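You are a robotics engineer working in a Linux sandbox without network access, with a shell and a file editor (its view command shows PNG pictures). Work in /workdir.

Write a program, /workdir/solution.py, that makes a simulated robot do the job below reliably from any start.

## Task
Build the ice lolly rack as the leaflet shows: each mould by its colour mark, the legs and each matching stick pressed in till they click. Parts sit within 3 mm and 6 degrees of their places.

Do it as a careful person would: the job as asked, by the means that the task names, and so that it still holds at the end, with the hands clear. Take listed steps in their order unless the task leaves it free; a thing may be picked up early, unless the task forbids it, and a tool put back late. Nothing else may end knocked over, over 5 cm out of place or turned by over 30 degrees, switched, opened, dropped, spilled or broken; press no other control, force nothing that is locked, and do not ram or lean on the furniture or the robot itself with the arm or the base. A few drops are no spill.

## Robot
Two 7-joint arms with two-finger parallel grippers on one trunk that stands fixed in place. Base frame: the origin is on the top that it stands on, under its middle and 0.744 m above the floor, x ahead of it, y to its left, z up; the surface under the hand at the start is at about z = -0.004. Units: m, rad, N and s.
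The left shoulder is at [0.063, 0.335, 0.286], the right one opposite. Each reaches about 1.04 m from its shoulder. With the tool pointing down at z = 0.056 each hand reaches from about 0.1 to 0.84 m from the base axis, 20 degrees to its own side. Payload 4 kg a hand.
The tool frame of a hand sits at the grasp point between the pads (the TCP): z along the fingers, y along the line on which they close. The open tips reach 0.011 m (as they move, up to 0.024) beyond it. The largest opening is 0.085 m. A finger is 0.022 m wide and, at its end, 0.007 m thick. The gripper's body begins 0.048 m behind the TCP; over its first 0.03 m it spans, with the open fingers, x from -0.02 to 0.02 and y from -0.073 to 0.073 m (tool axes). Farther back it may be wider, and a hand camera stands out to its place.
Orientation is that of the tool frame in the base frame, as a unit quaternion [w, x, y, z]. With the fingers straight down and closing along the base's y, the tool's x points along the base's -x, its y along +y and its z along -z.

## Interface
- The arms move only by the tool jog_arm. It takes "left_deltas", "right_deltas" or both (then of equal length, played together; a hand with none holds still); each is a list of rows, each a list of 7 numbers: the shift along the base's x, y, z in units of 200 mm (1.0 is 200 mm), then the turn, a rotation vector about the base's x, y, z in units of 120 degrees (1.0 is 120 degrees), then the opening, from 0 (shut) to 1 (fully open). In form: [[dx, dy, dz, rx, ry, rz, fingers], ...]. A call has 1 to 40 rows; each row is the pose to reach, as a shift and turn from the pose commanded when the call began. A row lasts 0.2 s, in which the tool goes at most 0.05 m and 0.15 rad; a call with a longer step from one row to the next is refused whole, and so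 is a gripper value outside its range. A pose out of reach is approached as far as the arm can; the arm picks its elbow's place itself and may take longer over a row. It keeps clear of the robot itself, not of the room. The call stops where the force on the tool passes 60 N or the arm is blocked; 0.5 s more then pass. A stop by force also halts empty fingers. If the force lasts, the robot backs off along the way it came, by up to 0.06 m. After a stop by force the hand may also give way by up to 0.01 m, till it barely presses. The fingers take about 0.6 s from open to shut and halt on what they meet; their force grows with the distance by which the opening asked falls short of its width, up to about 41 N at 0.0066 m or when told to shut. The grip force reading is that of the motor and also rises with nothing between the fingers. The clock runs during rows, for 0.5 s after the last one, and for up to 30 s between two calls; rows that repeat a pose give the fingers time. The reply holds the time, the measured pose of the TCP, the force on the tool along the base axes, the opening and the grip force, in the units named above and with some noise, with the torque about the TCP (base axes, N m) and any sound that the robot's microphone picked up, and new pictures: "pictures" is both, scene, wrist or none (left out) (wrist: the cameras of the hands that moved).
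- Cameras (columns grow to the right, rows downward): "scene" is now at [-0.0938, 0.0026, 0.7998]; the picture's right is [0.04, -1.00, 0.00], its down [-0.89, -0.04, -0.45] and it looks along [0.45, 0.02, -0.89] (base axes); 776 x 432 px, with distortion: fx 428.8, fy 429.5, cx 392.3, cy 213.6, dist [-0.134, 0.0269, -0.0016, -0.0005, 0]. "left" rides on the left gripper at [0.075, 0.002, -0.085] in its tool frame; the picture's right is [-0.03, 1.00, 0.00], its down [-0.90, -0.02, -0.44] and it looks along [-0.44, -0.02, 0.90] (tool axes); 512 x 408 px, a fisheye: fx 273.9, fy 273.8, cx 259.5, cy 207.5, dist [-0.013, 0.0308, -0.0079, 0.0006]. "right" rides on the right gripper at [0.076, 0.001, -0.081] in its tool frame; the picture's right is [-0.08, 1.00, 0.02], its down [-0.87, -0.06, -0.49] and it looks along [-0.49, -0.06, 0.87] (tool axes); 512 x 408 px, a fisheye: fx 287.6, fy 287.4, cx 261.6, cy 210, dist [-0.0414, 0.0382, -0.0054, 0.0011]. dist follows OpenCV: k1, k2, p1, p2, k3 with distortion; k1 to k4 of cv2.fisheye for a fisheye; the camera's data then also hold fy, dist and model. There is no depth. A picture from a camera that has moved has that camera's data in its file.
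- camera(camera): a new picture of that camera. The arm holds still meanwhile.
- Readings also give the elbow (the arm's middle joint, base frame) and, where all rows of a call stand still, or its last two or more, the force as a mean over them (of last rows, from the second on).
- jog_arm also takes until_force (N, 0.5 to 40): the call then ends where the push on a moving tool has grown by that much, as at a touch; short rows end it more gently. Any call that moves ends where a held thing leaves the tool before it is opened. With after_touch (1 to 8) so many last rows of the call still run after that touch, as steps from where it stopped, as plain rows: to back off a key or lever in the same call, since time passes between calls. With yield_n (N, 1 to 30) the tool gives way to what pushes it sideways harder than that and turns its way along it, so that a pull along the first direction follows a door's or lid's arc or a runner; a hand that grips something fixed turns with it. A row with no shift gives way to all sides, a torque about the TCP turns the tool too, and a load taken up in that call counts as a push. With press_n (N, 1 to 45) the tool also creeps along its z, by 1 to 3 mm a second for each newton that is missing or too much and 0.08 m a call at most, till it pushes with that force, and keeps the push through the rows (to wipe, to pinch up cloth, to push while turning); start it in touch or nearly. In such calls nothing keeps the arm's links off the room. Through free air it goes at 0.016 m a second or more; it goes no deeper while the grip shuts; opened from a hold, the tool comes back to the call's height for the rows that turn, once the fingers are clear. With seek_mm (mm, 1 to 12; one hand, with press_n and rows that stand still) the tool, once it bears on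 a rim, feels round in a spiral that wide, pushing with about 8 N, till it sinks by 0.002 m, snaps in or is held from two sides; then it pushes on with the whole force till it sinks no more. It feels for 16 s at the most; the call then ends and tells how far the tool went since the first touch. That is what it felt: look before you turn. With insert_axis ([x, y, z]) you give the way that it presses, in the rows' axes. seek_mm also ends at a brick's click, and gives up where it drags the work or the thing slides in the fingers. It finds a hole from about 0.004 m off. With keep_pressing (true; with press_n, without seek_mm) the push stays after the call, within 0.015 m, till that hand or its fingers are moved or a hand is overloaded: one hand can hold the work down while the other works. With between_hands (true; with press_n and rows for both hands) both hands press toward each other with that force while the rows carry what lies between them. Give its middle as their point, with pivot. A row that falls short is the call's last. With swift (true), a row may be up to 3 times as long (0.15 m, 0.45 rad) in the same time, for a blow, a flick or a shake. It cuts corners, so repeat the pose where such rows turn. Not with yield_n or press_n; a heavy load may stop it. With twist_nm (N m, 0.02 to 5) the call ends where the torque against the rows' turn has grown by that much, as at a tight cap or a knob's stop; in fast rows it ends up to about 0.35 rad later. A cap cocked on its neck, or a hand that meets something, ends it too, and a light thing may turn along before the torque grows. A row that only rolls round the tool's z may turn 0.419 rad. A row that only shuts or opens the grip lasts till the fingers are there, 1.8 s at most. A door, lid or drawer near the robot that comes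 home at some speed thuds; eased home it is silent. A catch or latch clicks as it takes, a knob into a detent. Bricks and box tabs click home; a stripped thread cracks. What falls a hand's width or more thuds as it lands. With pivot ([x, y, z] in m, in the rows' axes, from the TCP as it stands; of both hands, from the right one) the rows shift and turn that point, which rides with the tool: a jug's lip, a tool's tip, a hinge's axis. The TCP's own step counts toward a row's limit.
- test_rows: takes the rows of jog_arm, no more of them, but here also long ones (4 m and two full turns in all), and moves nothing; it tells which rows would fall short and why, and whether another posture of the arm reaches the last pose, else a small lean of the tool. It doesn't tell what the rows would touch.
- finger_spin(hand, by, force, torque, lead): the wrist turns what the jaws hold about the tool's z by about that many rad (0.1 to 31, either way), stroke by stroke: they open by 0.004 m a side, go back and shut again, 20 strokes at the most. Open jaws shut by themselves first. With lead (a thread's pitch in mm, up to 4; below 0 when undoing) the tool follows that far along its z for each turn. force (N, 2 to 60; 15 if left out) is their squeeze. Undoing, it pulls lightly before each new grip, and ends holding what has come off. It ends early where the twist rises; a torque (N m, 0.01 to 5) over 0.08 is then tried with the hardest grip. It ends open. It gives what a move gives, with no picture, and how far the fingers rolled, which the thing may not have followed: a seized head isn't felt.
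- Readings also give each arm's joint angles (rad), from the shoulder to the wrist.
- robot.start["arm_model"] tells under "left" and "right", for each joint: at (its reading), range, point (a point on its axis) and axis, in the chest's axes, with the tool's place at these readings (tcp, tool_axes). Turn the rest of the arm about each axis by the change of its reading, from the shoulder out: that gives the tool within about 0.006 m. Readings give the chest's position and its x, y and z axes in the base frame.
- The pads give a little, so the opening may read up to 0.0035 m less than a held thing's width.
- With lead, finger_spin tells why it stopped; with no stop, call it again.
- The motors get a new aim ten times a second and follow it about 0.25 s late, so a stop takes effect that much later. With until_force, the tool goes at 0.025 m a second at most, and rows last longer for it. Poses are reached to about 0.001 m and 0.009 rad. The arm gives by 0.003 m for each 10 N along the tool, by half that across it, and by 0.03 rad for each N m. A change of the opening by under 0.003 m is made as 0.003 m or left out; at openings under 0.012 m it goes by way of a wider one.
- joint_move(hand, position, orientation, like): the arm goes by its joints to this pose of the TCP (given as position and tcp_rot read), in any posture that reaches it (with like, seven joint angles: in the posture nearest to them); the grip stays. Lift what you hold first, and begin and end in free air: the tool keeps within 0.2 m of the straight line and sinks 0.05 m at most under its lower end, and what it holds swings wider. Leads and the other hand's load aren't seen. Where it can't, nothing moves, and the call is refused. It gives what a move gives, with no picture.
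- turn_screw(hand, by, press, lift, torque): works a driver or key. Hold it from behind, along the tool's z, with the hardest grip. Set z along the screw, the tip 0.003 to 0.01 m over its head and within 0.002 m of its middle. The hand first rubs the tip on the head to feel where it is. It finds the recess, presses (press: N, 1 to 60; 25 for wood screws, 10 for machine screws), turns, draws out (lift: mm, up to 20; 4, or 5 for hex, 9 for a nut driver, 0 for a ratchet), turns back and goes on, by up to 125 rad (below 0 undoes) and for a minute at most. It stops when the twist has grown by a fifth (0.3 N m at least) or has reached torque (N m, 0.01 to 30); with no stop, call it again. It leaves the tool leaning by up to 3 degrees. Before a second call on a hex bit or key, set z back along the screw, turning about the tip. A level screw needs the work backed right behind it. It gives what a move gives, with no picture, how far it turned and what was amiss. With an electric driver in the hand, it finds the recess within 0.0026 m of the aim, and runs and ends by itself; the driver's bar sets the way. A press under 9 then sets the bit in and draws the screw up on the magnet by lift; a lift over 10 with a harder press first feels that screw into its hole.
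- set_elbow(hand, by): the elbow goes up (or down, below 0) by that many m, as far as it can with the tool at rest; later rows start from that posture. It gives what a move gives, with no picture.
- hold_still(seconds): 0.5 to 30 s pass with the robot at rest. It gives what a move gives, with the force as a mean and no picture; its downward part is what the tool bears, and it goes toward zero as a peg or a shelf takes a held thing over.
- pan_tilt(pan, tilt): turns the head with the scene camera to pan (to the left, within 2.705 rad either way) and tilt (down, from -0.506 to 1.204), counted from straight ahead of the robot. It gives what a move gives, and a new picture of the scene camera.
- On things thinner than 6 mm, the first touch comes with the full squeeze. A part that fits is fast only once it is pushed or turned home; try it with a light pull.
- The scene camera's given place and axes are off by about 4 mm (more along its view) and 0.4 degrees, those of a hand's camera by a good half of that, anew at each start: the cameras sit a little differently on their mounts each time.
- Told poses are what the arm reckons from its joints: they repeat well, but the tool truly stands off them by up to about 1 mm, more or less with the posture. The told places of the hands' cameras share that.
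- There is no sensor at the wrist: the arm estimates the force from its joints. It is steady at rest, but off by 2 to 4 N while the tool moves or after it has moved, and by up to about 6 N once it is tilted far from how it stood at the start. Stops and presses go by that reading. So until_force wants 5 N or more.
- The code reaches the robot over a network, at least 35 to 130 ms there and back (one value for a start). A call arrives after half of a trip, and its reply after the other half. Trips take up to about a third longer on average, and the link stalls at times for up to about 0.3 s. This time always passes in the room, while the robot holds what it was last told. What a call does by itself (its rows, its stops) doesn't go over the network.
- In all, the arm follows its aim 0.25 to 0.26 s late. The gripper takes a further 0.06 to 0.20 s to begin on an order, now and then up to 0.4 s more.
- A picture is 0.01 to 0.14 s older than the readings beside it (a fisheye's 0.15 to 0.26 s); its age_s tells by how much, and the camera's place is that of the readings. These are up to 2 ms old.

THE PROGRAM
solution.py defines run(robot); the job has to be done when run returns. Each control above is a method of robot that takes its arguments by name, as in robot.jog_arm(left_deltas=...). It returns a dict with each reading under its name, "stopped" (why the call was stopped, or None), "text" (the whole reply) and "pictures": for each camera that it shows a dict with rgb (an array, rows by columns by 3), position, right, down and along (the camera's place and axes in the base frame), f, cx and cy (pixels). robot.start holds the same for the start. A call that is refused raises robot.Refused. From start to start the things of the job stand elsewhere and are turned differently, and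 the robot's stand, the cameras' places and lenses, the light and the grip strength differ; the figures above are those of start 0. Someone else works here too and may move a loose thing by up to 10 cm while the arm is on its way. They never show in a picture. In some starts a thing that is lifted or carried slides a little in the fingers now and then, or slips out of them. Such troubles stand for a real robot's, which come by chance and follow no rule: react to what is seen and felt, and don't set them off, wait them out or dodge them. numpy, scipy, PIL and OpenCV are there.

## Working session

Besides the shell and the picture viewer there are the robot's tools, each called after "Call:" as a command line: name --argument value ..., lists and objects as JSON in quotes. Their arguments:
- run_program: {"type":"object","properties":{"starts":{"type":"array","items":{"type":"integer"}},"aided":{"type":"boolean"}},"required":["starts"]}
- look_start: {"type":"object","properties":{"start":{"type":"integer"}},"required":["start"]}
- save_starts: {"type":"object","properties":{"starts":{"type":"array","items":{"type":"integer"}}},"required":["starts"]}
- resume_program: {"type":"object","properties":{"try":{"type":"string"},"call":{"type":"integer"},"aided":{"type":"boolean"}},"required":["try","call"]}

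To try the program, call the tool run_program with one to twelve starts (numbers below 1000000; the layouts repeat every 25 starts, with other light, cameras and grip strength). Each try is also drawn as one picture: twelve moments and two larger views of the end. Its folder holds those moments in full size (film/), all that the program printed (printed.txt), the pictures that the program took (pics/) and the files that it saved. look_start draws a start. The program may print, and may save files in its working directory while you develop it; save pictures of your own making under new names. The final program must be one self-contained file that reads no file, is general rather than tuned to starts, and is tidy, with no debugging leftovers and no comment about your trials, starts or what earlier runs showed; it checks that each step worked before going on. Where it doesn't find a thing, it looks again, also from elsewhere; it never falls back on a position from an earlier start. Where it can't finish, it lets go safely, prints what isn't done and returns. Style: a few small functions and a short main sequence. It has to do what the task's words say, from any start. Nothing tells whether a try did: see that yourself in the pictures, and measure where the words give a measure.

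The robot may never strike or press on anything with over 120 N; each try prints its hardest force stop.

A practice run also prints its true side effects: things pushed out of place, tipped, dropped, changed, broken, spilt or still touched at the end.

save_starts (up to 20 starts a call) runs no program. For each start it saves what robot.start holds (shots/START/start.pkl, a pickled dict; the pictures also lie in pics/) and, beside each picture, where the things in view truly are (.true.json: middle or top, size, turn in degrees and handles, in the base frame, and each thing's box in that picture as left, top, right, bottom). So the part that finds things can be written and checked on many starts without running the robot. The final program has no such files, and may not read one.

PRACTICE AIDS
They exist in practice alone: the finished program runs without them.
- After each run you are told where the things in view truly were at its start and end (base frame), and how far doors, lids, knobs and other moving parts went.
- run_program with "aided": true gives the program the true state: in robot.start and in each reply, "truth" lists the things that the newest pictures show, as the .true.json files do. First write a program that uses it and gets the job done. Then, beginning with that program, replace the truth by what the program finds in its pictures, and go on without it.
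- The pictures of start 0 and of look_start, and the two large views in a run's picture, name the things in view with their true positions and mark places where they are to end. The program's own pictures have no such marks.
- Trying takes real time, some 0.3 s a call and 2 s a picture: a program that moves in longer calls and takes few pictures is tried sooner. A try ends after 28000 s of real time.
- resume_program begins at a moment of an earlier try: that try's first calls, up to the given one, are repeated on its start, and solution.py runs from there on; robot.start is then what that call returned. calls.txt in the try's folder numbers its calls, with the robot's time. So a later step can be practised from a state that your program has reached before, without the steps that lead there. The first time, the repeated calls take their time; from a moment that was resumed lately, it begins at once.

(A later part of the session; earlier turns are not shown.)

```bash
cd /workdir && cat p3_*.py p4_*.py
```

```text
# ---------------------------------------------------------------- the things of the set

TUMBLED = [pose((0, 0, z), (tilt, 0, 0)) @ level((0, 0, 0), roll) for z, tilt, roll in
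           product(np.arange(0.02, 0.18, 0.01), np.linspace(0, np.pi, 11), np.arange(4) * np.pi / 4)]


@dataclass(eq=False)
class Thing:
    """Something on the table: its bulk, how it looks, and where it is."""

    name: str
    bulk: Shape
    look: Look = None           # as it is laid out
    fallen: Look = None         # after a fall
    mouth: Look = None          # from close above, if that tells more
    frame: np.ndarray = None
    built: bool = False         # whether it is a piece of the rack by now

    @property
    def corners(self):
        return apply(self.frame, self.bulk.points)

    @cached_property
    def centre(self):
        return (self.bulk.points.min(0) + self.bulk.points.max(0)) / 2

    @property
    def stands(self):
        return tilt_of(self.frame) < 0.6

    def gap(self, shape, frame):
        return self.bulk.gap(shape, inv(self.frame) @ frame)


@dataclass(eq=False)
class Part(Thing):
    """A thing that is to be built in."""

    anchor: Thing = None        # what it is built onto
    seat: np.ndarray = None     # its place in the anchor's frame
    entry: float = 0.0          # how far over its seat it is clear of the rack
    tips: float = 0.0           # the finger tips' height on it when it is held from above
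    width: float = 0.0          # between the pads then
    passing: tuple = (0, 0)     # the stretch of it where a pinch leaves room for the other hand
    brim: float = 0.0           # the thickness of one that stands up when it lies
    turns: tuple = (0, np.pi)   # the ways round in which it fits
    clicks: bool = False
    tried: list = field(default_factory=list)

    @property
    def place(self):
        return (self.anchor.frame if self.anchor.built else self.anchor.place) @ self.seat

    @property
    def wedged(self):
        """Whether it sits so far in that a pull would bring its anchor along."""
        shift = change(self.place, self.frame)[0]
        return self.clicks and self.stands and norm(shift[:2]) < 3 * MM and shift[2] < self.entry / 2


def make_leaflet():
    slope = pose(turn=(0, -np.pi / 3, 0))
    board = ring(297, 420, 0, (148.5, 0))
    wedge = np.vstack([board, apply(inv(slope), ring(150, 420, 0, (75, 0)))])
    return Thing("leaflet", Shape(1, [wedge]), Look(Shape(1, rims=[board]), [slope], step=4 * MM, period=1.0, enough=0.3))


def make_base(scale):
    sockets = [(x, 0) for x in SOCKETS]
    rims = [ring(18, 104, 0, at) for at in sockets] + [ring(6.6, 92, 0, at)[::-1] for at in sockets]
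    bodies = [box(18, 104, -14, 0, at) for at in sockets] + [box(256, 132, -20, -14)]
    look = Look(Shape(scale, rims=rims), [pose((0, 0, 20 * scale * MM))], enough=0.4)
    return Thing("base", Shape(scale, bodies), look, built=True)


def make_site(scale, base):
    """The space that the finished rack takes."""
    return Part("site", Shape(scale, [box(256, 148, -20, 85), box(190, 128, 85, 141)]), anchor=base, seat=pose())


def make_stand(scale):
    """The tray with the bridge that holds the sticks; the bridge is plain but for its edge and its eight slots."""
    mm = scale * MM
    slots = list(product((-90, -30, 30, 90), (-39, 39), [0]))
    plain = list(product((-114, -60, 0, 60, 114), range(-64, 65, 16), [0]))
    edge = list(product(range(-110, 111, 20), (-72, 72), [0])) + list(product((-122, 122), range(-60, 61, 20), [0]))
    bridge = [box(244, 144, -5, 0)] + [box(5, 144, -64, 0, (x, 0)) for x in (-119.5, 119.5)]
    rim = [box(4, 322, -70, -59, (x, -77)) for x in (-134, 134)] + [box(272, 4, -70, -59, (0, y)) for y in (-236, 82)]
    tray = np.vstack([ring(272, 322, z, (0, -77), 12) for z in (-70, -59)])
    look = Look(Shape(scale, bridge + [tray], [ring(6, 16, 0, at) for at in slots]), [level((0, 0, 70 * mm), -np.pi / 2)],
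                "dark", "plain", guesses=1, enough=0.25, probes=[np.array(plain) * mm, np.array(5 * slots + edge) * mm])
    return Thing("stick stand", Shape(scale, bridge + rim), look)


def make_leg(scale, base, socket):
    mm = scale * MM
    tops = [ring(length, 6, z, (x, 0)) for length, z, x in
            ((7, 0, -41.5), (12, 12, -30), (44, 0, 0), (12, 12, 30), (7, 0, 41.5))]
    bulk = Shape(scale, [box(90, 6, -87, 0)] + [box(16, 6, 0, 12, (x, 0)) for x in (-30, 30)])
    standing = Look(Shape(scale, rims=tops), [pose((0, 0, z * mm)) for z in (88, 92)])
    fallen = Look(bulk, [pose((0, 0, z * mm), (np.pi / 2, 0, 0)) for z in (4, 12, 20)], period=2 * np.pi, tilt=0.1)
    return Part("leg", bulk, standing, fallen, anchor=base, seat=level((socket * mm, 0, 73 * mm), np.pi / 2),
                entry=14 * mm, tips=-28 * MM, width=6 * mm, passing=(0.01, 0.018), clicks=True)


def make_plate(scale, base):
    """It goes on with the teal row at the back, as on the leaflet."""
    mm = scale * MM
    holes = [ring(27, 49, 0, at, 9) for at in HOLES.values()]
    marks = {colour: ring(32, 8, 0, (x, np.sign(y) * 68)) for colour, (x, y) in HOLES.items()}
    slots = [ring(7, 17, 0, at) for at in product(SOCKETS, (-30, 30))]
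    look = Look(Shape(scale, rims=[rim[::-1] for rim in [*holes, *marks.values(), *slots]]),
                [pose((0, 0, z * mm)) for z in (8, 16, 24)], step=3 * MM, tilt=0.1,
                marks={colour: corners.mean(0) * mm for colour, corners in marks.items()})
    fallen = replace(look, rests=[rest for rest in TUMBLED if tilt_of(rest) < 0.7 and rest[2, 3] < 0.125], period=2 * np.pi)
    return Part("plate", Shape(scale, [box(252, 148, -4, 0), box(40, 6, 0, 22)]), look, fallen, anchor=base,
                seat=level((0, 0, 77 * mm), 0 if base.frame[0, 1] > 0 else np.pi),
                entry=12 * mm, tips=3.5 * MM, width=6 * mm, turns=(0,))


def colour_looks(shape, colour, rests, tilt):
    look = Look(shape, rests, colour, colour, 5 * MM, 2 * np.pi, tilt, enough=0.22)
    return look, replace(look, rests=TUMBLED, tilt=0.1, guesses=30)


def make_mould(scale, plate, colour):
    mm = scale * MM
    taper = np.vstack([oval(48, 26, -21), oval(37, 18, -100)])
    shape = Shape(scale, [oval(48, 26, -18, 0), oval(54, 32, -21, -18), taper])
    rests = [pose((0, 0, 103 * mm)), pose((0, 0, 20 * mm), (1.48, 0, 0)), pose((0, 0, 31 * mm), (0, 1.47, 0))]
    mouth = Look(Shape(scale, rims=[oval(43.7, 21.3, 0)]), rests[:1], "dark")
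    return Part(colour + " mould", shape, *colour_looks(shape, colour, rests, 0.003), mouth, anchor=plate,
                seat=level(np.append(HOLES[colour], 21) * mm, np.pi / 2), entry=79 * mm, tips=-14 * mm, width=26 * mm,
                passing=(-90 * mm, -50 * mm))


def make_stick(scale, mould, colour):
    mm = scale * MM
    blade = np.vstack([box(14, 3, -59, -5), ring(6, 3, -64)])
    shape = Shape(scale, [oval(22, 10.4, 3, 43), oval(56, 32, 0, 3), oval(43, 22, -5, 0), blade])
    rests = [pose((0, 0, z * mm), (tilt, 0, 0)) for z, tilt in ((75, 0), (18, 1.34), (18, 1.85))]
    return Part(colour + " stick", shape, *colour_looks(shape, colour, rests, 0.03), anchor=mould, seat=pose(),
                entry=65 * mm, tips=11 * mm, width=10.4 * mm, passing=(-56 * mm, -24 * mm), brim=8 * mm, clicks=True)
# ---------------------------------------------------------------- the arms

OPEN = 0.085
PLAY = 10 * MM          # by which the fingers open wider than what they take
HIGH = 0.30             # the TCP's height when it passes over everything
LINKS = (0.421, 0.314)  # the upper arm and the forearm
WRIST = 0.31            # behind the TCP
CAMERA = (0.07, 0, -0.1)
REACH = (0.25, 0.72)    # of the wrist from the shoulder
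COLUMN = 0.15           # how near wrist and camera may come to the post of an arm
TOO_HARD = 12           # the strain of a pose, or cost of a grip, that is not tried


class Hand:
    """One arm: its readings, its moves, its camera and what it holds."""

    def __init__(self, robot, name):
        self.robot, self.name, self.reply = robot, name, robot.start
        self.side = 1 if name == "left" else -1
        self.shoulder = np.add(robot.start["chest position"], robot.start["arm_model"][name]["point"][1])
        self.aim, self.jaws = self.tool, OPEN
        self.camera_error = np.zeros(3)
        self.part = self.hold = self.purpose = None
        self.clicked = False

    @property
    def tool(self):
        quaternion = np.roll(self.reply[self.name + "_tcp_rot"], -1)
        return pose(self.reply[self.name + "_position"], Rotation.from_quat(quaternion).as_rotvec())

    @property
    def opening(self):
        return self.reply[self.name + "_opening"]

    @property
    def joints(self):
        return self.reply[self.name + "_joint angles"]

    def wrist(self, tool):
        return apply(tool, (0, 0, -WRIST)) - self.shoulder

    def posture(self, tool):
        """The tool's lean from the vertical, and its twist from the camera facing away from the shoulder."""
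        axis = np.array([tool[1, 2], -tool[0, 2], 0])
        lean = unit(axis) * np.arctan2(norm(axis), -tool[2, 2])
        return lean, wrap(bearing((pose(turn=-lean) @ tool)[:, 0]) - bearing(tool[:3, 3] - self.shoulder))

    def upright_joints(self, tool):
        """The joint angles for a pose, with the whole arm in one upright plane."""
        (upper, lower), wrist = LINKS, self.wrist(tool)
        bend = np.arccos(np.clip((wrist @ wrist - upper ** 2 - lower ** 2) / (2 * upper * lower), -1, 1))
        stoop = np.arccos(unit(wrist)[2]) - np.arctan2(lower * np.sin(bend), upper + lower * np.cos(bend))
        nod = np.pi - np.arctan2(tool[:2, 2] @ unit(wrist[:2]), -tool[2, 2]) - stoop - bend
        return np.array([-self.side * bearing(wrist), stoop, 0, bend, 0, nod, -self.side * self.posture(tool)[1]])

    def strain(self, tool, rise=0.0):
        """How awkward a pose, and the way up from it, is for the arm; it grows steeply out of reach."""
        near, far = norm(self.wrist(tool)), norm(self.wrist(raised(tool, rise)))
        nod, twist = np.abs(self.upright_joints(raised(tool, rise))[5:])
        x, y, _ = apply(tool, ((0, 0, -WRIST), CAMERA)).T
        posts = np.hypot(x - self.shoulder[0], np.abs(y) - abs(self.shoulder[1])).min()
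        beyond = max(0, COLUMN - posts, REACH[0] - near, far - REACH[1], (twist - 2.8) / 5, (nod - 2.02) / 5)
        wound = max(0, twist - 2.2) * (1 if self.name == "left" else 4)
        return 0.1 * twist + wound + 40 * max(0, far + 0.04 - REACH[1]) + 2000 * beyond

    def arrived(self, goal):
        """Takes in the readings after a move; tells whether it reached the goal."""
        shift, turn = change(self.tool, goal)
        reached = not self.reply["stopped"] and norm(shift) < 2.5 * MM and norm(turn) < 0.03
        self.aim = between(goal, self.tool, 0.3 if reached else 1)
        self.clicked |= any(sound in str(self.reply.get("heard")) for sound in ("snap", "click"))
        if self.part:
            self.part.frame = self.tool @ self.hold
            if self.opening < 1.5 * MM:
                part, self.part = self.part, None
                raise Failed(f"the {part.name} slipped out of the fingers")
        return reached

    def play(self, frames, **options):
        """Plays one row for each pose; tells whether the last one was reached."""
        changes = [change(self.aim, frame) for frame in frames]
        rows = [np.hstack([shift / 0.2, turn / np.radians(120), self.jaws / OPEN]).tolist() for shift, turn in changes]
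        self.reply = self.robot.jog_arm(**{self.name + "_deltas": rows}, **options)
        return self.arrived(frames[-1])

    def swing(self, tool):
        """Goes by the joints, with the whole arm in one upright plane; tells whether it could."""
        quaternion = np.roll(Rotation.from_matrix(tool[:3, :3]).as_quat(), 1)
        try:
            self.reply = self.robot.joint_move(hand=self.name, position=tool[:3, 3].tolist(),
                                               orientation=quaternion.tolist(), like=self.upright_joints(tool).tolist())
        except self.robot.Refused:
            return False
        return self.arrived(tool)

    def tip(self, goal):
        """Tips the tool far up or down, by the joints where it can, so that the wrist does not flip."""
        for tool in [between(self.aim, goal, share) for share in (0.25, 0.5, 0.75, 1)]:
            if not self.swing(tool):
                self.go(tool)

    def unwind(self):
        """Brings the arm, however it stands, into an upright plane, with the wrist clear of its stops."""
        at, twist = self.aim[:3, 3], np.clip(-self.side * self.joints[6], -2, 2)
        self.swing(downward(at, bearing(at - self.shoulder) + twist))

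    def lift_elbow(self):
        """Brings the elbow back up if it has swung out to a side; the right one has a wall beside it."""
        elbow, wrist = self.reply[self.name + "_elbow"] - self.shoulder, self.wrist(self.tool)
        leftward = norm(elbow[:2]) * np.sin(bearing(elbow) - bearing(wrist))
        if abs(self.joints[2]) > 1.2 or abs(leftward) > 0.06 or (self.name == "right" and leftward < -0.025):
            if self.aim[2, 3] < HIGH - 0.01 or not self.swing(self.aim):
                self.reply = self.robot.set_elbow(hand=self.name, by=0.1)

    def follow(self, goals, stride=0.045, **options):
        """Goes straight from goal to goal; tells whether it got to the end."""
        frames = []
        for start, goal in zip([self.aim] + goals, goals):
            shift, turn = change(start, goal)
            count = int(max(norm(shift) / stride, norm(turn) / 0.14)) + 1
            frames += [between(start, goal, (k + 1) / count) for k in range(count)]
        return all(self.play([*stretch, stretch[-1]], **options) for stretch in np.array_split(frames, len(frames) // 39 + 1))

    def go(self, *goals):
        """Moves through free air."""
        if self.follow(list(goals)):
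            return
        if self.reply["stopped"] or apart(self.tool, goals[-1]) > 0.02 or not self.follow([goals[-1]]):
            raise Failed(f"the {self.name} arm did not get where it should")

    def feel(self, goal, slowly=0.018):
        """Comes down till the goal or a touch, the last of the way slowly; gives the distance that is left."""
        near = raised(goal, slowly)
        if self.aim[2, 3] < near[2, 3] + 3 * MM or self.follow([near], 5 * MM, until_force=8):
            self.follow([goal], MM, until_force=6)
        return apart(self.tool, goal)

    def rub(self, goal):
        """Aims at a pose while the tool bears on something; gives how far it stays above it."""
        self.play([between(self.aim, goal, 0.5), goal, goal])
        self.aim = goal
        return self.tool[2, 3] - goal[2, 3]

    def overhead(self, tool, height):
        """The pose at that height, or as high as the arm reaches there."""
        wrist = self.wrist(tool)
        headroom = np.sqrt(max(0, REACH[1] ** 2 - wrist[:2] @ wrist[:2])) - wrist[2]
        return raised(tool, min(height - tool[2, 3], max(headroom, 0)))

    def rise(self):
        if self.aim[2, 3] < HIGH - 0.01:
            self.go(self.overhead(self.aim, HIGH))

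    def travel(self, goal, height=HIGH):
        """Up, across and down; it bends round the arm's own column and unwinds the wrist."""
        if norm(self.wrist(goal)) > REACH[1] + 6 * MM:
            raise Failed(f"the {self.name} arm does not reach that far")
        start, end = self.aim[:3, 3] - self.shoulder, goal[:3, 3] - self.shoulder
        (lean, twist), (end_lean, end_twist) = self.posture(self.aim), self.posture(goal)
        joint = -self.side * self.joints[6]
        yaw, end_yaw = bearing(start) + joint + wrap(twist - joint), bearing(end) + end_twist
        length = norm((end - start)[:2])
        count = int(max(length / 0.036, (norm(end_lean - lean) + abs(end_yaw - yaw)) / 0.135)) + 1
        path = []
        for share in np.linspace(0, 1, count + 1):
            at = (start + (end - start) * share)[:2]
            berth = min(0.3, norm(start[:2]) + share * length / 2, norm(end[:2]) + (1 - share) * length / 2)
            at = np.append(self.shoulder[:2] + unit(at) * max(norm(at), berth), 0)
            frame = pose(at, lean + (end_lean - lean) * share) @ downward((0, 0, 0), yaw + (end_yaw - yaw) * share)
            path.append(self.overhead(frame, np.interp(share, (0, 1), np.maximum(height, (self.aim[2, 3], goal[2, 3])))))
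        for stretch in np.array_split(path, len(path) // 13 + 1):
            self.go(*stretch)
            self.lift_elbow()
        self.go(goal)

    def set_jaws(self, opening):
        self.jaws = min(opening, OPEN)
        self.play([self.aim] * 3)

    def press(self, force, **options):
        self.play([self.aim] * 10, press_n=force, insert_axis=[0, 0, -1], **options)

    def release(self):
        self.part = None
        self.set_jaws(self.opening + PLAY)
        self.go(self.overhead(self.aim, self.aim[2, 3] + 0.06))

    def look(self):
        self.play([self.aim], pictures="wrist")
        return self.corrected(View(self.reply["pictures"][self.name], self.tool, self.opening))

    def corrected(self, view):
        view.frame = pose(-view.tool[:3, :3] @ self.camera_error) @ view.told
        return view

    def calibrate(self, views):
        """Finds how the camera sits on its bracket from where it sees the open fingers' pads."""
        pads = Shape(1, rims=[ring(25, 37, z, (1, -9.7), 4) for z in (-42.6, 42.6)])
        for view in views:
            view.frame = inv(view.tool) @ view.told
            view.hide_behind([])
        match = fit(pads, pose(turn=(np.pi / 2, 0, 0)), views, "dark", (0.004, 0.004, 0.004, 0, 0, 0, 0),
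                    (14, 10, 8, 6, 4, 3, 2, 2))
        self.camera_error = match.frame[:3, 3]
        for view in views:
            self.corrected(view)
```

```bash
cd /workdir && cat p5_*.py p6_*.py
```

```text
# ---------------------------------------------------------------- finding things

SIZES = np.arange(0.92, 1.09, 0.02)
ROOM = (0.17, 0.57)     # behind the leaflet's foot and right of its middle, before a wall may come
HOVER = 0.215           # the TCP's height over the table for a close look


class Scene:
    """The two hands, and the things that they have found."""

    def __init__(self, robot):
        self.hands = self.left, self.right = Hand(robot, "left"), Hand(robot, "right")
        self.things, self.legs, self.moulds, self.sticks = [], [], [], []
        self.table, self.middle = -0.004, np.array([0.33, 0, 0])
        self.chance = np.random.default_rng(0)

    @property
    def parts(self):
        """The parts in the leaflet's order."""
        return self.legs and self.legs + [self.plate] + self.moulds + self.sticks

    @property
    def free_hands(self):
        return [hand for hand in self.hands if not hand.part]

    def others(self, *these):
        return [thing for thing in self.things if thing.frame is not None and thing not in these]

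    def clearance(self, shape, frame, *these):
        """The distance from a shape to the nearest thing but these."""
        points = apply(frame, shape.points)
        low, high = points.min(0) - 0.03, points.max(0) + 0.03
        return min((thing.gap(shape, frame) for thing in self.others(*these)
                    if (thing.corners.max(0) > low).all() and (thing.corners.min(0) < high).all()), default=1)

    def indoors(self, points, margin=0.0):
        """The points, drawn in to keep that margin from the walls."""
        low, high = (-9, margin - ROOM[1], -9), (ROOM[0] - margin, 9, 9)
        return apply(self.room, np.clip(apply(inv(self.room), points), low, high))

    def nearest_hand(self, at):
        return min(self.hands, key=lambda hand: bool(hand.part) + norm(at[:2] - hand.shoulder[:2]))

    def approach(self, hand, tool):
        """Sends the other hand out of the way, and this one to the pose."""
        other = self.right if hand is self.left else self.left
        aside = max(other.side * frame[1, 3] for frame in (tool, hand.aim, pose(self.middle))) + 0.4
        aside = min(aside, other.side * self.middle[1] + (0.8 if other is self.left else 0.42))
        if other.side * other.aim[1, 3] < aside - 0.05 or other.aim[2, 3] < HIGH - 0.01:
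            other.travel(downward((0.33, other.side * max(aside, 0.2), HIGH + 0.03), 0))
        shift, turn = change(hand.aim, tool)
        if norm(shift[:2]) < 0.05 and norm(turn) < 0.4:
            hand.go(tool)
        else:
            hand.travel(tool)

    def look_at(self, hand, at, twist, back):
        """A view of a spot from that side and that far back, as near as the arm and the room allow."""
        yaw = bearing(at - hand.shoulder) + twist
        spot = self.indoors(apply(level((*at[:2], self.table), yaw), (back, 0, 0)), 0.13)
        out = (spot - hand.shoulder)[:2]
        spot[:2] = hand.shoulder[:2] + unit(out) * np.clip(norm(out), 0.24, 0.62)
        tool = raised(downward(spot, bearing(out) + np.clip(wrap(yaw - bearing(out)), -2.3, 2.3)), HOVER)
        while tool[2, 3] < HIGH and self.clearance(gripper(OPEN), tool) < 0.025:
            tool = raised(tool, 0.02)
        if not hand.part:
            hand.rise()
            hand.jaws = OPEN
        self.approach(hand, tool)
        return hand.look()

    def circle(self, hand, at, count=3, back=0.06):
        twists = np.linspace(-2, 2, count) + self.chance.uniform(-0.3, 0.3)
        return [self.look_at(hand, at, twist, back) for twist in twists]

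    def sweep(self):
        """Views of the table on both sides of the base."""
        return [view for hand in self.hands for view in self.circle(hand, self.middle + (0.02, hand.side * 0.32, 0), 5, 0.14)]

    def screened(self, views, *these):
        """The views, with all but these things blanked out."""
        for view in views:
            view.hide_behind([(gripper(view.opening), view.tool)] + [(t.bulk, t.frame) for t in self.others(*these)])
        return views

    def find(self, thing, views, area, may_have_fallen=False):
        """Finds a thing in the area, but not where its like is known to be; tells whether it is there."""
        def vacant(frame):
            return all(norm(apply(frame, thing.centre) - apply(other.frame, other.centre)) > 0.03
                       for other in self.others(thing) if other in self.parts and other.look.channel == look.channel)

        look, views = thing.look, self.screened(views, thing)
        match = recognise(look, views, area, self.table, vacant)
        if may_have_fallen and thing.fallen and match.support < 0.45:
            area = around(match.frame[:3, 3], 0.08) if look.cue in HUES else area
            fallen = recognise(thing.fallen, views, area, self.table, vacant)
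            if fallen.support > 1.3 * match.support:
                look, match = thing.fallen, fallen
        thing.frame = match.frame if match.support >= look.enough and vacant(match.frame) else None
        return thing.frame is not None

    def find_pair(self, mould, stick, views):
        """Finds the two parts of a colour; the one that shows better gets its place first."""
        areas = {mould: self.beside_base(0.62, 0.15), stick: self.beside_base(0.05, 0.8)}
        views = self.screened(views)
        for part in sorted(areas, key=lambda part: -recognise(part.look, views, areas[part], self.table).support):
            self.find(part, views, areas[part])

    def find_legs(self, views):
        """Finds the legs; the one nearer to the base is to go first, into the socket where it is less in the way."""
        for leg in self.legs:
            self.find(leg, views, self.beside_base(-0.1, 0.55))
        frames = sorted((leg.frame for leg in self.legs), key=lambda frame: np.inf if frame is None else frame[1, 3])
        self.legs.sort(key=lambda leg: (self.covered(leg), leg.place[1, 3]))
        for leg, frame in zip(self.legs, frames):
            leg.frame = frame

    def covered(self, part):
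        """Whether the plate lies over a leg's socket."""
        return part in self.legs and self.plate.frame is not None and self.plate.gap(part.bulk, part.place) < 8 * MM

    def check(self, thing, views, slack, axes=np.eye(3)):
        """Corrects a thing's pose from close views; tells whether it is seen there."""
        look = (thing.mouth if thing.stands else thing.fallen) or thing.look
        match = fit(look.shape, thing.frame, self.screened(views, thing), look.channel, (*slack, 0),
                    (10, 8, 6, 4, 3, 2, 2), axes)
        if match.support >= look.enough:
            self.shift(thing, match.frame @ inv(thing.frame))
        return match.support >= look.enough

    def shift(self, thing, by):
        """Moves a thing's pose, with all that is built onto it."""
        thing.frame = by @ thing.frame
        for part in self.parts:
            if part.built and part.anchor is thing:
                self.shift(part, by)

    def beside_base(self, right, left):
        return (0.05, self.middle[0] + 0.35), (self.middle[1] - right, self.middle[1] + left)

    def search(self, thing):
        """Looks for a thing from all round its last place, then all over the table."""
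        if thing.frame is not None:
            at = thing.frame[:3, 3]
            if self.find(thing, self.circle(self.nearest_hand(at), at), around(at, 0.16), True):
                return
        if not self.find(thing, self.sweep(), self.beside_base(0.62, 0.8), True):
            raise Failed(f"the {thing.name} is not to be seen")

    def find_rack(self):
        """Looks from all round where the rack stands, by its base or, once that is on, its plate."""
        top, slack = self.plate if self.plate.built else self.base, (0.004, 0.004, 0, 0, 0, 0.03)
        at = top.frame[:3, 3]
        views = self.circle(self.nearest_hand(at), at)
        if not self.check(top, views, slack):
            look = replace(top.look, rests=[moved_to(top.frame, at * (0, 0, 1))], tilt=0)
            bare = self.screened(views, *(thing for thing in self.things if thing.built))
            match = recognise(look, bare, around(at, 0.13), 0)
            if match.support < 0.2:
                raise Failed("the rack is not to be seen")
            self.shift(self.base, match.frame @ inv(top.frame))
            self.check(top, views, slack)

    def measure_base(self, views, area):
        """Finds the base, and from it the table's height; gives the size of the set."""
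        self.things = []
        views, slack = self.screened(views), (0.01, 0.01, 0.01, 0, 0, 0.1, 0.03)
        matches = [fit(look.shape, recognise(look, views, area, self.table).frame, views, "white", slack, (4, 3, 2, 2))
                   for look in (make_base(size).look for size in SIZES)]
        size, match = max(zip(SIZES, matches), key=lambda pair: pair[1].support)
        size *= norm(match.frame[:3, 0])
        self.base = make_base(size)
        if match.support < self.base.look.enough:
            raise Failed("the base is not to be seen")
        self.base.frame = level(match.frame[:3, 3], bearing(match.frame[:, 0]))
        self.table = self.base.corners[:, 2].min()
        self.middle = np.append(self.base.frame[:2, 3], self.table)
        self.things = [self.base]
        return size

    def map_ground(self, views):
        """Notes for spots all over the table how far it is bare around them."""
        evidence = Evidence(self.screened(views), "plain", self.beside_base(0.6, 0.7), 4 * MM, 0)
        layer = evidence.layer(round(self.table / evidence.step))
        bare = (layer < 0) & (cv2.blur(layer, (3, 3)) > np.median(layer) - 0.2)
        self.bare = cv2.distanceTransform(bare.astype(np.uint8), cv2.DIST_L2, 5)[::3, ::3].ravel() * evidence.step
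        self.spots = np.array(list(product(evidence.xs[::3], evidence.ys[::3], [self.table])))

    def free_spot(self, part, hands):
        """A bare place on the table, clear of all other things, that these hands reach."""
        things = self.others(part) + [replace(self.site, frame=self.site.place)]
        room = np.min([thing.bulk.distance(apply(inv(thing.frame), self.spots + (0, 0, z))) - z / 3
                       for thing in things for z in (0.02, 0.06)] + [self.bare], axis=0)
        reach = np.array([norm((self.spots - hand.shoulder)[:, :2], axis=1) for hand in hands])
        fair = ((reach > 0.28) & (reach < 0.64)).all(0) & (norm(self.indoors(self.spots, 0.12) - self.spots, axis=1) < MM)
        worth = np.minimum(room, 0.05 + room / 5) + 0.03 * hands[0].side * self.spots[:, 1]
        return self.spots[np.argmax(np.where(fair & (self.spots[:, 0] > 0.16), worth, -1))]

    def overview(self):
        """Views of the whole table from high up, by which the cameras are also set right."""
        views = []
        for hand, spots in ((self.left, (0.45, 0.15)), (self.right, (-0.3, -0.05))):
            hand.unwind()
            hand.jaws = OPEN
            for y, twist in zip(spots, self.chance.uniform(-0.3, 0.3) + np.array([0, hand.side])):
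                self.approach(hand, downward((0.38, y, HIGH + 0.02), twist))
                views.append(hand.look())
            hand.calibrate(views[-2:])
        return views

    def survey(self):
        """Finds the base, the leaflet, the stick stand and as many of the parts as are in sight."""
        views = self.overview()
        self.measure_base(views, ((0.15, 0.55), (-0.45, 0.45)))
        leaflet = make_leaflet()
        if not self.find(leaflet, views, around(self.middle + (0.2, 0, 0), 0.15)):
            raise Failed("the leaflet is not to be seen")
        self.things.append(leaflet)
        self.room = level(leaflet.frame[:3, 3], bearing(leaflet.frame[:, 0]))
        views += self.circle(self.nearest_hand(self.middle), self.middle) + self.sweep()
        size = self.measure_base(views, around(self.middle, 0.03))
        self.stand, self.site, self.plate = make_stand(size), make_site(size, self.base), make_plate(size, self.base)
        self.legs = [make_leg(size, self.base, socket) for socket in SOCKETS]
        self.moulds = [make_mould(size, self.plate, colour) for colour in HUES]
        self.sticks = [make_stick(size, mould, colour) for mould, colour in zip(self.moulds, HUES)]
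        self.things += [leaflet, self.stand] + self.parts
        self.find(self.stand, views, self.beside_base(-0.15, 0.55))
        self.find(self.plate, views, self.beside_base(0.55, 0))
        self.find_legs(views)
        for mould, stick in zip(self.moulds, self.sticks):
            self.find_pair(mould, stick, views)
        self.map_ground(views)
# ---------------------------------------------------------------- choosing a grip

SKIM = 14 * MM          # by which a part is lifted before it is drawn out sideways
CARRY = {"left": 2, "right": 2.4}   # the cost of a grip that only serves to lay a part down elsewhere


@dataclass
class Grip:
    """A way to take a part: the tool's pose, the width between the pads, and how bad a way it is."""

    hand: Hand
    tool: np.ndarray
    width: float
    cost: float
    purpose: str            # what can be done with the part then: "seat", "pass" or "carry"
    out: np.ndarray = None  # the move after which the part can be lifted freely


def by_tips(tips, width):
    return tips @ pose((0, 0, -tip_reach(width)))


def seating_pose(hand, part, hold):
    """The tool's pose when the part sits in its place, the easier way round."""
    return min((part.place @ level((0, 0, 0), turn) @ inv(hold) for turn in part.turns),
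               key=lambda tool: hand.strain(tool, part.entry + 0.03))


def top_grips(part, hands):
    """Ways to take a standing part so that it can be put straight in, or else nearer to the other hand."""
    for hand, flip, pitch, roll in product(hands, (0, np.pi), np.arange(-3, 4) * 0.17, (0, -0.12, 0.12)):
        tips = pose((0, 0, part.tips + 11 * MM * abs(pitch)), (roll, pitch, 0)) @ downward((0, 0, 0), flip)
        hold = inv(by_tips(tips, part.width))
        tool = part.frame @ inv(hold)
        cost = abs(pitch) + 5 * abs(roll)
        seating = hand.strain(seating_pose(hand, part, squared(hold)), part.entry + 0.03)
        crossing = max(0, hand.side * (part.place[1, 3] - tool[1, 3]))
        yield Grip(hand, tool, part.width, cost + seating + 3 * crossing, "seat")
        yield Grip(hand, tool, part.width, cost + 3 * CARRY[hand.name], "carry")


def waists(part):
    """Level frames across a lying part, with its width there and a cost, where it would not slide out of a pinch."""
    points, axis = apply(part.frame, part.bulk.samples[:, 0]), part.frame[:3, 2]
    for skew, along in product(np.arange(-5, 7) * np.pi / 12, np.arange(-91, 50, 5) * MM):
        line = level(part.frame[:3, 3], bearing(axis) + skew) @ pose((along, 0, 0))
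        x, y, z = apply(inv(line), points).T
        core, padded = np.abs(x) < 5 * MM, np.abs(x) < 13 * MM
        if core.sum() < 8 or np.ptp(y[padded]) > min(np.ptp(y[core]) + 5 * MM, OPEN - 2 * MM):
            continue
        low, high = y[padded].min(), y[padded].max()
        height = min(z[padded & (np.abs(y - side) < MM)].mean() for side in (low, high))
        cost = 0.6 * bool(skew) + 100 * (0.026 - np.ptp(x[padded]) + high - low - np.ptp(y[core]))
        yield line @ pose((0, (low + high) / 2, height)), high - low, cost, None if skew else along


def pinches(part, hands):
    """Ways to pinch a lying part from above."""
    floor, (first, last) = part.corners[:, 2].min(), part.passing
    for (waist, width, cost, along), pitch, depth in product(waists(part), np.arange(-3, 4) * 0.22, (0.01, 0.004)):
        tips = raised(waist, max(-depth, floor + (1.5 + 11 * abs(pitch)) * MM - waist[2, 3]))
        if tips[2, 3] > waist[2, 3] + 5 * MM * abs(pitch):
            continue
        cost += abs(pitch) + 120 * (0.01 + tips[2, 3] - waist[2, 3])
        for hand, flip in product(hands, (0, np.pi)):
            tool = by_tips(tips @ pose(turn=(0, pitch, 0)) @ downward((0, 0, 0), flip), width)
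            dip = -tool[:3, 2] @ part.frame[:3, 2]
            passes = hand.name == "left" and not flip and -0.36 < dip < 0.26 and along and first <= along <= last
            extra = 3 * max(dip, 0) + 20 * abs(along - (first + last) / 2) if passes else CARRY[hand.name]
            yield Grip(hand, tool, width, cost + extra, "pass" if passes else "carry")


def brim_pinches(part, hands):
    """Ways to pinch a lying part's brim by its faces, for which no room is needed beside it."""
    axis = part.frame[:3, 2]
    hub = level(part.frame[:3, 3], bearing(axis)) @ pose(turn=(0, tilt_of(part.frame) - np.pi / 2, 0))
    for hand, flip, pitch in product(hands if part.brim else (), (-np.pi / 2, np.pi / 2), np.arange(-3, 4) * 0.22):
        tips = hub @ downward((-MM, 0, 0), flip) @ pose(turn=(0, pitch, 0)) @ pose((0, 0, -part.brim * (1 + 0.7 * abs(pitch))))
        yield Grip(hand, by_tips(tips, part.brim), part.brim, 0.9 + abs(pitch) + CARRY[hand.name], "carry")


def squared(hold):
    """The hold after the pads have turned the part square to them and centred it."""
    axis = max(hold[:3, :3].T, key=lambda axis: abs(axis[1]))
    hold = pose(turn=np.cross(axis, (0, np.sign(axis[1]), 0))) @ hold
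    return moved_to(hold, hold[:3, 3] * (1, 0, 1))


def tightness(gap):
    return 2 * max(0, 1 - gap / (5 * MM)) ** 2


def crowding(scene, tool, width, *these):
    """How near the gripper comes on its way down to the table, the walls and all things but these."""
    shape = gripper(min(width + PLAY, OPEN))
    points = apply(tool, shape.points)
    overhang, gap = norm(scene.indoors(points) - points, axis=1).max(), 1
    for by in (0, 0.025, 0.05, 0.08):
        gap = min(gap, scene.clearance(shape, raised(tool, by), *these))
        if gap < -1.5 * MM or overhang > 0.03 or points[:, 2].min() < scene.table - 3 * MM:
            return np.inf
    return tightness(gap) + 50 * overhang


def ways_out(scene, part):
    """Moves, with their costs, that draw a part out from under whatever is over it."""
    def gap(frame):
        return scene.clearance(part.bulk, frame, part)

    def free(frame):
        return all(gap(raised(frame, by)) > 6 * MM for by in np.arange(0.01, 0.12, 0.01))

    lifted = raised(part.frame, SKIM)
    if part.stands or free(lifted):
        return [(0, raised(pose(), SKIM))]
    ways = []
    for heading, curve in product(np.arange(12) * np.pi / 6, (0, -20, 20)):
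        cost = 0.02 * abs(curve)
        for far in np.arange(0.01, 0.13, 0.01):
            at = apply(level(lifted[:3, 3], heading), (far, 0, 0))
            frame = moved_to(level((0, 0, 0), curve * far) @ lifted, at)
            cost += 0.05 + 0.2 * tightness(gap(frame))
            if free(frame):
                ways.append((cost, frame @ inv(part.frame)))
                break
    return sorted(ways, key=lambda way: way[0])[:12]


def best_grip(scene, part, hands):
    """The grip that costs least; one like a grip that has been tried costs more."""
    best, ways = Grip(None, None, 0, TOO_HARD, None), ways_out(scene, part)
    grips = top_grips(part, hands) if part.stands else [*pinches(part, hands), *brim_pinches(part, hands)]
    for grip in sorted(grips, key=lambda grip: grip.cost):
        if grip.cost >= best.cost:
            break
        repeats = sum(norm(tool - grip.tool) < 0.4 and apart(tool, grip.tool) < 8 * MM for tool in part.tried)
        grip.cost += grip.hand.strain(grip.tool, 0.09) + repeats / 2
        if grip.cost < best.cost:
            grip.cost += crowding(scene, grip.tool, grip.width)
        for cost, out in ways:
            for share in (1, 0.33, 0.67):
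                if 0 < cost < best.cost - grip.cost:
                    tool = between(raised(part.frame, SKIM), out @ part.frame, share) @ inv(part.frame) @ grip.tool
                    cost += (grip.hand.strain(tool, 0.15) + crowding(scene, tool, grip.width - PLAY, part)) / 2
            if cost < best.cost - grip.cost:
                best = replace(grip, cost=grip.cost + cost, out=out)
    return best


def chosen_grip(scene, part):
    grip = best_grip(scene, part, scene.free_hands)
    if grip.hand is None:
        raise Failed(f"there is no room to take the {part.name}")
    return grip
```

```bash
cd /workdir && cat p7_*.py
```

```text
# ---------------------------------------------------------------- the job

TRIES = 10
MEETING = np.array([0.44, -0.19, 0.39])     # where one hand passes a part to the other


def still_there(scene, part, views):
    tilt = part.look.tilt / 3 if part.stands else 0.05
    return scene.check(part, views, (0.005, 0.005, 0.001, tilt, tilt, 0.15))


def inspect(scene, part):
    """Takes a close look at a part from two sides, and searches for it if it is not there."""
    if part.frame is not None:
        grip, at = best_grip(scene, part, scene.free_hands), part.frame[:3, 3]
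        if grip.hand:
            twist = grip.hand.posture(grip.tool)[1]
            views = [scene.look_at(grip.hand, at, twist - np.copysign(off, twist), 0) for off in (1.5, 0)]
            if still_there(scene, part, views):
                return
    scene.search(part)


def grasp(part, grip):
    """Comes down on the part, shuts the fingers and checks that they have it."""
    hand = grip.hand
    part.tried.append(grip.tool)
    hand.clicked = False
    hand.set_jaws(grip.width + PLAY)
    if hand.feel(grip.tool) > 6 * MM:
        raise Failed(f"something is in the way to the {part.name}")
    if hand.reply["stopped"]:
        hand.go(raised(hand.aim, 1.5 * MM))
    hand.set_jaws(0)
    if not max(2 * MM, part.stands * grip.width / 2) < hand.opening < grip.width + 8 * MM:
        hand.set_jaws(grip.width + PLAY)
        raise Failed(f"the fingers missed the {part.name}")
    hand.part, hand.hold = part, inv(hand.tool) @ part.frame
    hand.purpose = grip.purpose if abs(hand.opening - grip.width) < 4 * MM else "carry"
    if hand.purpose != "carry":
        hand.hold = squared(hand.hold)


def draw_out(hand, goal):
    """Lifts the held part a little and takes it to that pose; lets go if it is caught."""
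    part = hand.part
    tools = [between(raised(part.frame, SKIM), goal, share) @ inv(hand.hold) for share in np.linspace(0, 1, 5)]
    hand.follow(tools, 4 * MM, until_force=10)
    if apart(part.frame, goal) > 6 * MM:
        hand.release()
        raise Failed(f"the {part.name} is caught")


def pick(scene, part):
    """Takes a part from the table after a close look at it; gives the hand that has it."""
    inspect(scene, part)
    grip = chosen_grip(scene, part)
    hand = grip.hand
    scene.approach(hand, hand.overhead(grip.tool, scene.table + HOVER))
    grasp(part, grip)
    if not part.stands:
        draw_out(hand, grip.out @ part.frame)
    if not part.wedged:
        hand.follow([raised(hand.aim, 0.07)], 0.015)
        hand.rise()
    return hand


def resting_pose(scene, hand):
    """The tool's pose that sets its part on a free place; what lies is turned to suit the left hand."""
    part = hand.part
    if part is scene.plate:
        return part.tried[-1]
    spot = scene.free_spot(part, [hand] if part.stands else [hand, scene.left])
    low, high = part.corners.min(0), part.corners.max(0)
    outward = bearing(spot - scene.left.shoulder) - bearing(part.frame[:, 2])
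    centred = pose(-np.append((low + high)[:2] / 2, low[2])) @ hand.aim
    return min((level(spot, outward + turn) @ centred for turn in (0, -1.5, 1.5)),
               key=lambda tool: hand.strain(tool) + crowding(scene, raised(tool, 5 * MM), hand.opening))


def lay_down(scene, hand):
    """Puts down what the hand holds, and looks how it has come to rest."""
    part, tool = hand.part, resting_pose(scene, hand)
    scene.approach(hand, raised(tool, 0.03))
    hand.feel(raised(tool, -3 * MM if part.stands else 3 * MM))
    hand.release()
    scene.search(part)


def take_over(scene, part):
    """The right hand takes the upright part from the left one, and backs away with it or without."""
    left, right = scene.hands
    right.travel(raised(chosen_grip(scene, part).tool, 0.07))
    try:
        if not still_there(scene, part, [right.look()]):
            raise Failed(f"the {part.name} has turned in the fingers")
        grasp(part, chosen_grip(scene, part))
        left.part = None
        left.set_jaws(left.opening + 0.02)
    finally:
        clear = raised(right.aim, 0 if right.part else max(0, MEETING[2] + 0.08 - right.aim[2, 3]))
        right.go(clear, pose(np.append(left.tool[:2, 2], 0) * 0.12) @ clear)


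def hand_over(scene):
    """The left hand turns its part upright for the right one; if that fails, the part is to be laid down."""
    left, right = scene.hands
    outward, upright = bearing(MEETING - left.shoulder), inv(left.hold)
    ready = downward(apply(level(MEETING, outward), (-0.14, 0, -0.06)), outward)
    offered = level(MEETING, outward) @ pose(turn=(0.25, 0, 0)) @ level((0, 0, 0), -bearing(upright[:, 2])) @ upright
    if right.part:
        lay_down(scene, right)
    left.purpose, right.jaws = "carry", OPEN
    right.travel(downward(right.shoulder + (0.25, 0, 0.2), 0))
    left.travel(ready)
    try:
        left.tip(offered)
        take_over(scene, left.part)
    finally:
        left.tip(ready)


def holder(scene, part):
    return next((hand for hand in scene.hands if hand.part is part), None)


def fetch(scene, part):
    """Gets a part into a hand so that it can be seated; gives that hand."""
    for _ in range(7):
        hand = holder(scene, part)
        if hand is None:
            pick(scene, part)
        elif hand.purpose == "seat":
            return hand
        elif hand.purpose == "pass":
            hand_over(scene)
        else:
            lay_down(scene, hand)
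    raise Failed(f"the {part.name} cannot be stood up")


def line_up(scene, hand):
    """Holds the part beside its place and looks at both, then over it; gives the tool's pose that seats it."""
    part, above = hand.part, hand.part.entry + 0.03
    tool = seating_pose(hand, part, hand.hold)
    scene.approach(hand, moved_to(tool, apply(level(tool[:3, 3], bearing(tool[:, 0])), (-0.03, 0.022, above))))
    views = [hand.look()]
    if part not in scene.legs:      # seen edge-on, a leg does not show how it sits in the fingers
        scene.check(part, views, (0.0007, 0.0003, 0.006, 0, part.look.tilt, 0), hand.tool[:3, :3])
        hand.hold = inv(hand.tool) @ part.frame
    if not scene.check(part.anchor, views, (0.003, 0.003, 0, 0, 0, 0.03)) and part is not scene.plate:
        scene.find_rack()
    tool = seating_pose(hand, part, hand.hold)
    scene.approach(hand, raised(tool, above))
    return tool


def leaning(hand, tool, end, lean, along, height, across=0):
    """The tool's pose that leans the leg to one end; at offsets of 0, that corner is a little way into the socket."""
    half, _, foot = -hand.part.bulk.points.min(0)
    pivot = hand.hold @ pose((end * half, 0, 6 * MM - foot))
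    return tool @ pivot @ pose((end * along, across, hand.part.entry - 6 * MM + height), (0, end * lean, 0)) @ inv(pivot)


def slot_in(hand, tool):
    """Rubs one corner of the leg across the socket till it drops in, slides it to the end and rights the leg."""
    end = min((1, -1), key=lambda end: hand.strain(leaning(hand, tool, end, 0.3, 0, 0)))
    corner_at = partial(leaning, hand, tool, end, 0.3, -0.01)
    hand.go(corner_at(0.02))
    height, across = hand.feel(corner_at(0)), 0
    if height > 2 * MM:
        strokes = np.r_[1:6, 2:-6:-1] * 1.5 * MM
        if not any(hand.rub(corner_at(height - 2.5 * MM, across)) < 1.2 * MM for across in strokes):
            raise Failed("the leg does not go in")
        height, across = height - 6 * MM, apply(inv(tool @ hand.hold) @ hand.part.frame, (0, 0, -0.1))[1]
        hand.feel(corner_at(height, across))
    for lean, along in ((0.15, -6 * MM), (0.15, 1.5 * MM), (0, 1.5 * MM)):
        hand.follow([leaning(hand, tool, end, lean, along, height, across)], 1.5 * MM, until_force=12)
    if tilt_of(hand.part.frame) > 0.03:
        raise Failed("the leg jams")


def lower_in(hand, tool):
    """Lowers the held part into its place; where it bears on a rim, feels round for the way in."""
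    part = hand.part
    short = hand.feel(raised(tool, -4 * MM), 0.046 if part.clicks else 0.018) - 4 * MM
    on_rim = not (hand.clicked or 0.018 < short < 0.05) if part.clicks else short > 6 * MM
    if on_rim:
        hand.press(10, seek_mm=5)
    if hand.tool[2, 3] - tool[2, 3] > max(part.entry - 0.015, 6 * MM):
        raise Failed(f"the {part.name} does not go in")


def press_home(hand):
    """Presses harder and harder till the part clicks, and eases off."""
    for force in (18, 30, 45):
        if not hand.clicked:
            hand.press(force)
    hand.press(1)


def sits_well(scene, hand, part):
    """Looks whether a part that does not click stands square in its place."""
    hand.jaws = OPEN
    hand.go(hand.overhead(hand.aim, scene.table + HOVER))
    views, tilt = [hand.look()], part.look.tilt / 3
    if part.anchor is scene.plate:
        scene.check(part.anchor, views, (0.003, 0.003, 0, 0, 0, 0.03))
    seen = scene.check(part, views, (0.003, 0.003, 0.1 * tilt, tilt, tilt, 0.1))
    shift, turn = change(part.place, part.frame)
    return seen and norm(shift) < 5 * MM and abs(wrap(turn[2], np.pi)) < 0.08 and tilt_of(part.frame) < 0.03


def build_in(scene, part):
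    """Fetches a part, puts it in its place, lets go and checks that it sits."""
    if part is scene.plate:
        scene.find_rack()
    hand = fetch(scene, part)
    if scene.covered(part):
        fetch(scene, scene.plate)
    if part.wedged:
        hand.press(10, seek_mm=5)
    else:
        (slot_in if part in scene.legs else lower_in)(hand, line_up(scene, hand))
    if part.clicks:
        press_home(hand)
    part.built, part.frame = hand.clicked, part.place
    hand.release()
    part.built = hand.clicked if part.clicks else sits_well(scene, hand, part)
    if not part.built:
        raise Failed(f"the {part.name} did not go home")


def hemmed_in(scene, part, piece):
    """Whether a loose part lies where that piece goes, or would be hard to take afterwards."""
    gap = part.gap(piece.bulk, piece.place)
    if not 8 * MM < gap < 0.08:
        return gap < 0.08
    before = best_grip(scene, part, scene.hands)
    scene.things.append(replace(piece, frame=piece.place))
    after = best_grip(scene, part, scene.hands)
    scene.things.pop()
    return after.cost > max(before.cost + 0.5, 3.5)


def in_way(scene, part, piece):
    """Whether a loose part has to be moved before that piece is lifted and built in."""
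    caught = part.stands and piece is scene.plate and piece.frame is not None and any(
        part.gap(piece.bulk, raised(piece.frame, by)) < 3 * MM for by in np.arange(0, 0.1, 0.02))
    return caught or hemmed_in(scene, part, scene.site if part.stands or piece is scene.plate else piece)


def make_room(scene, piece):
    """Moves away what is in the way of a leg or the plate."""
    for part in scene.moulds + scene.sticks:
        if holder(scene, part):
            lay_down(scene, holder(scene, part))
        elif part.frame is not None and in_way(scene, part, scene.plate if scene.covered(piece) else piece):
            if best_grip(scene, part, scene.free_hands).hand:
                lay_down(scene, pick(scene, part))


def attempt(scene, step, *arguments, done=lambda: False):
    """Does a step, and does it again where it fails."""
    for remaining in reversed(range(TRIES)):
        try:
            for hand in scene.hands:
                hand.rise()
            return None if done() else step(scene, *arguments)
        except (Failed, scene.left.robot.Refused) as trouble:
            if not remaining:
                raise
            print(f"{trouble}; trying again")


def withdraw(scene, hand):
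    """Puts down what the hand still holds, at a free place or else right below, and lifts it clear."""
    with suppress(Failed, hand.robot.Refused):
        if hand.part:
            lay_down(scene, hand)
    with suppress(Failed, hand.robot.Refused):
        if hand.part:
            hand.feel(raised(hand.aim, scene.table - hand.part.corners[:, 2].min()))
            hand.release()
        hand.rise()


def run(robot):
    scene = Scene(robot)
    try:
        attempt(scene, Scene.survey)
        for part in scene.parts:
            if not scene.plate.built:
                attempt(scene, make_room, part)
            attempt(scene, build_in, part, done=lambda: part.built)
    except (Failed, robot.Refused) as trouble:
        missing = [part.name for part in scene.parts if not part.built]
        print(f"stopped, as {trouble}; not built in: {', '.join(missing) or 'any part'}")
    for hand in scene.hands:
        withdraw(scene, hand)
```

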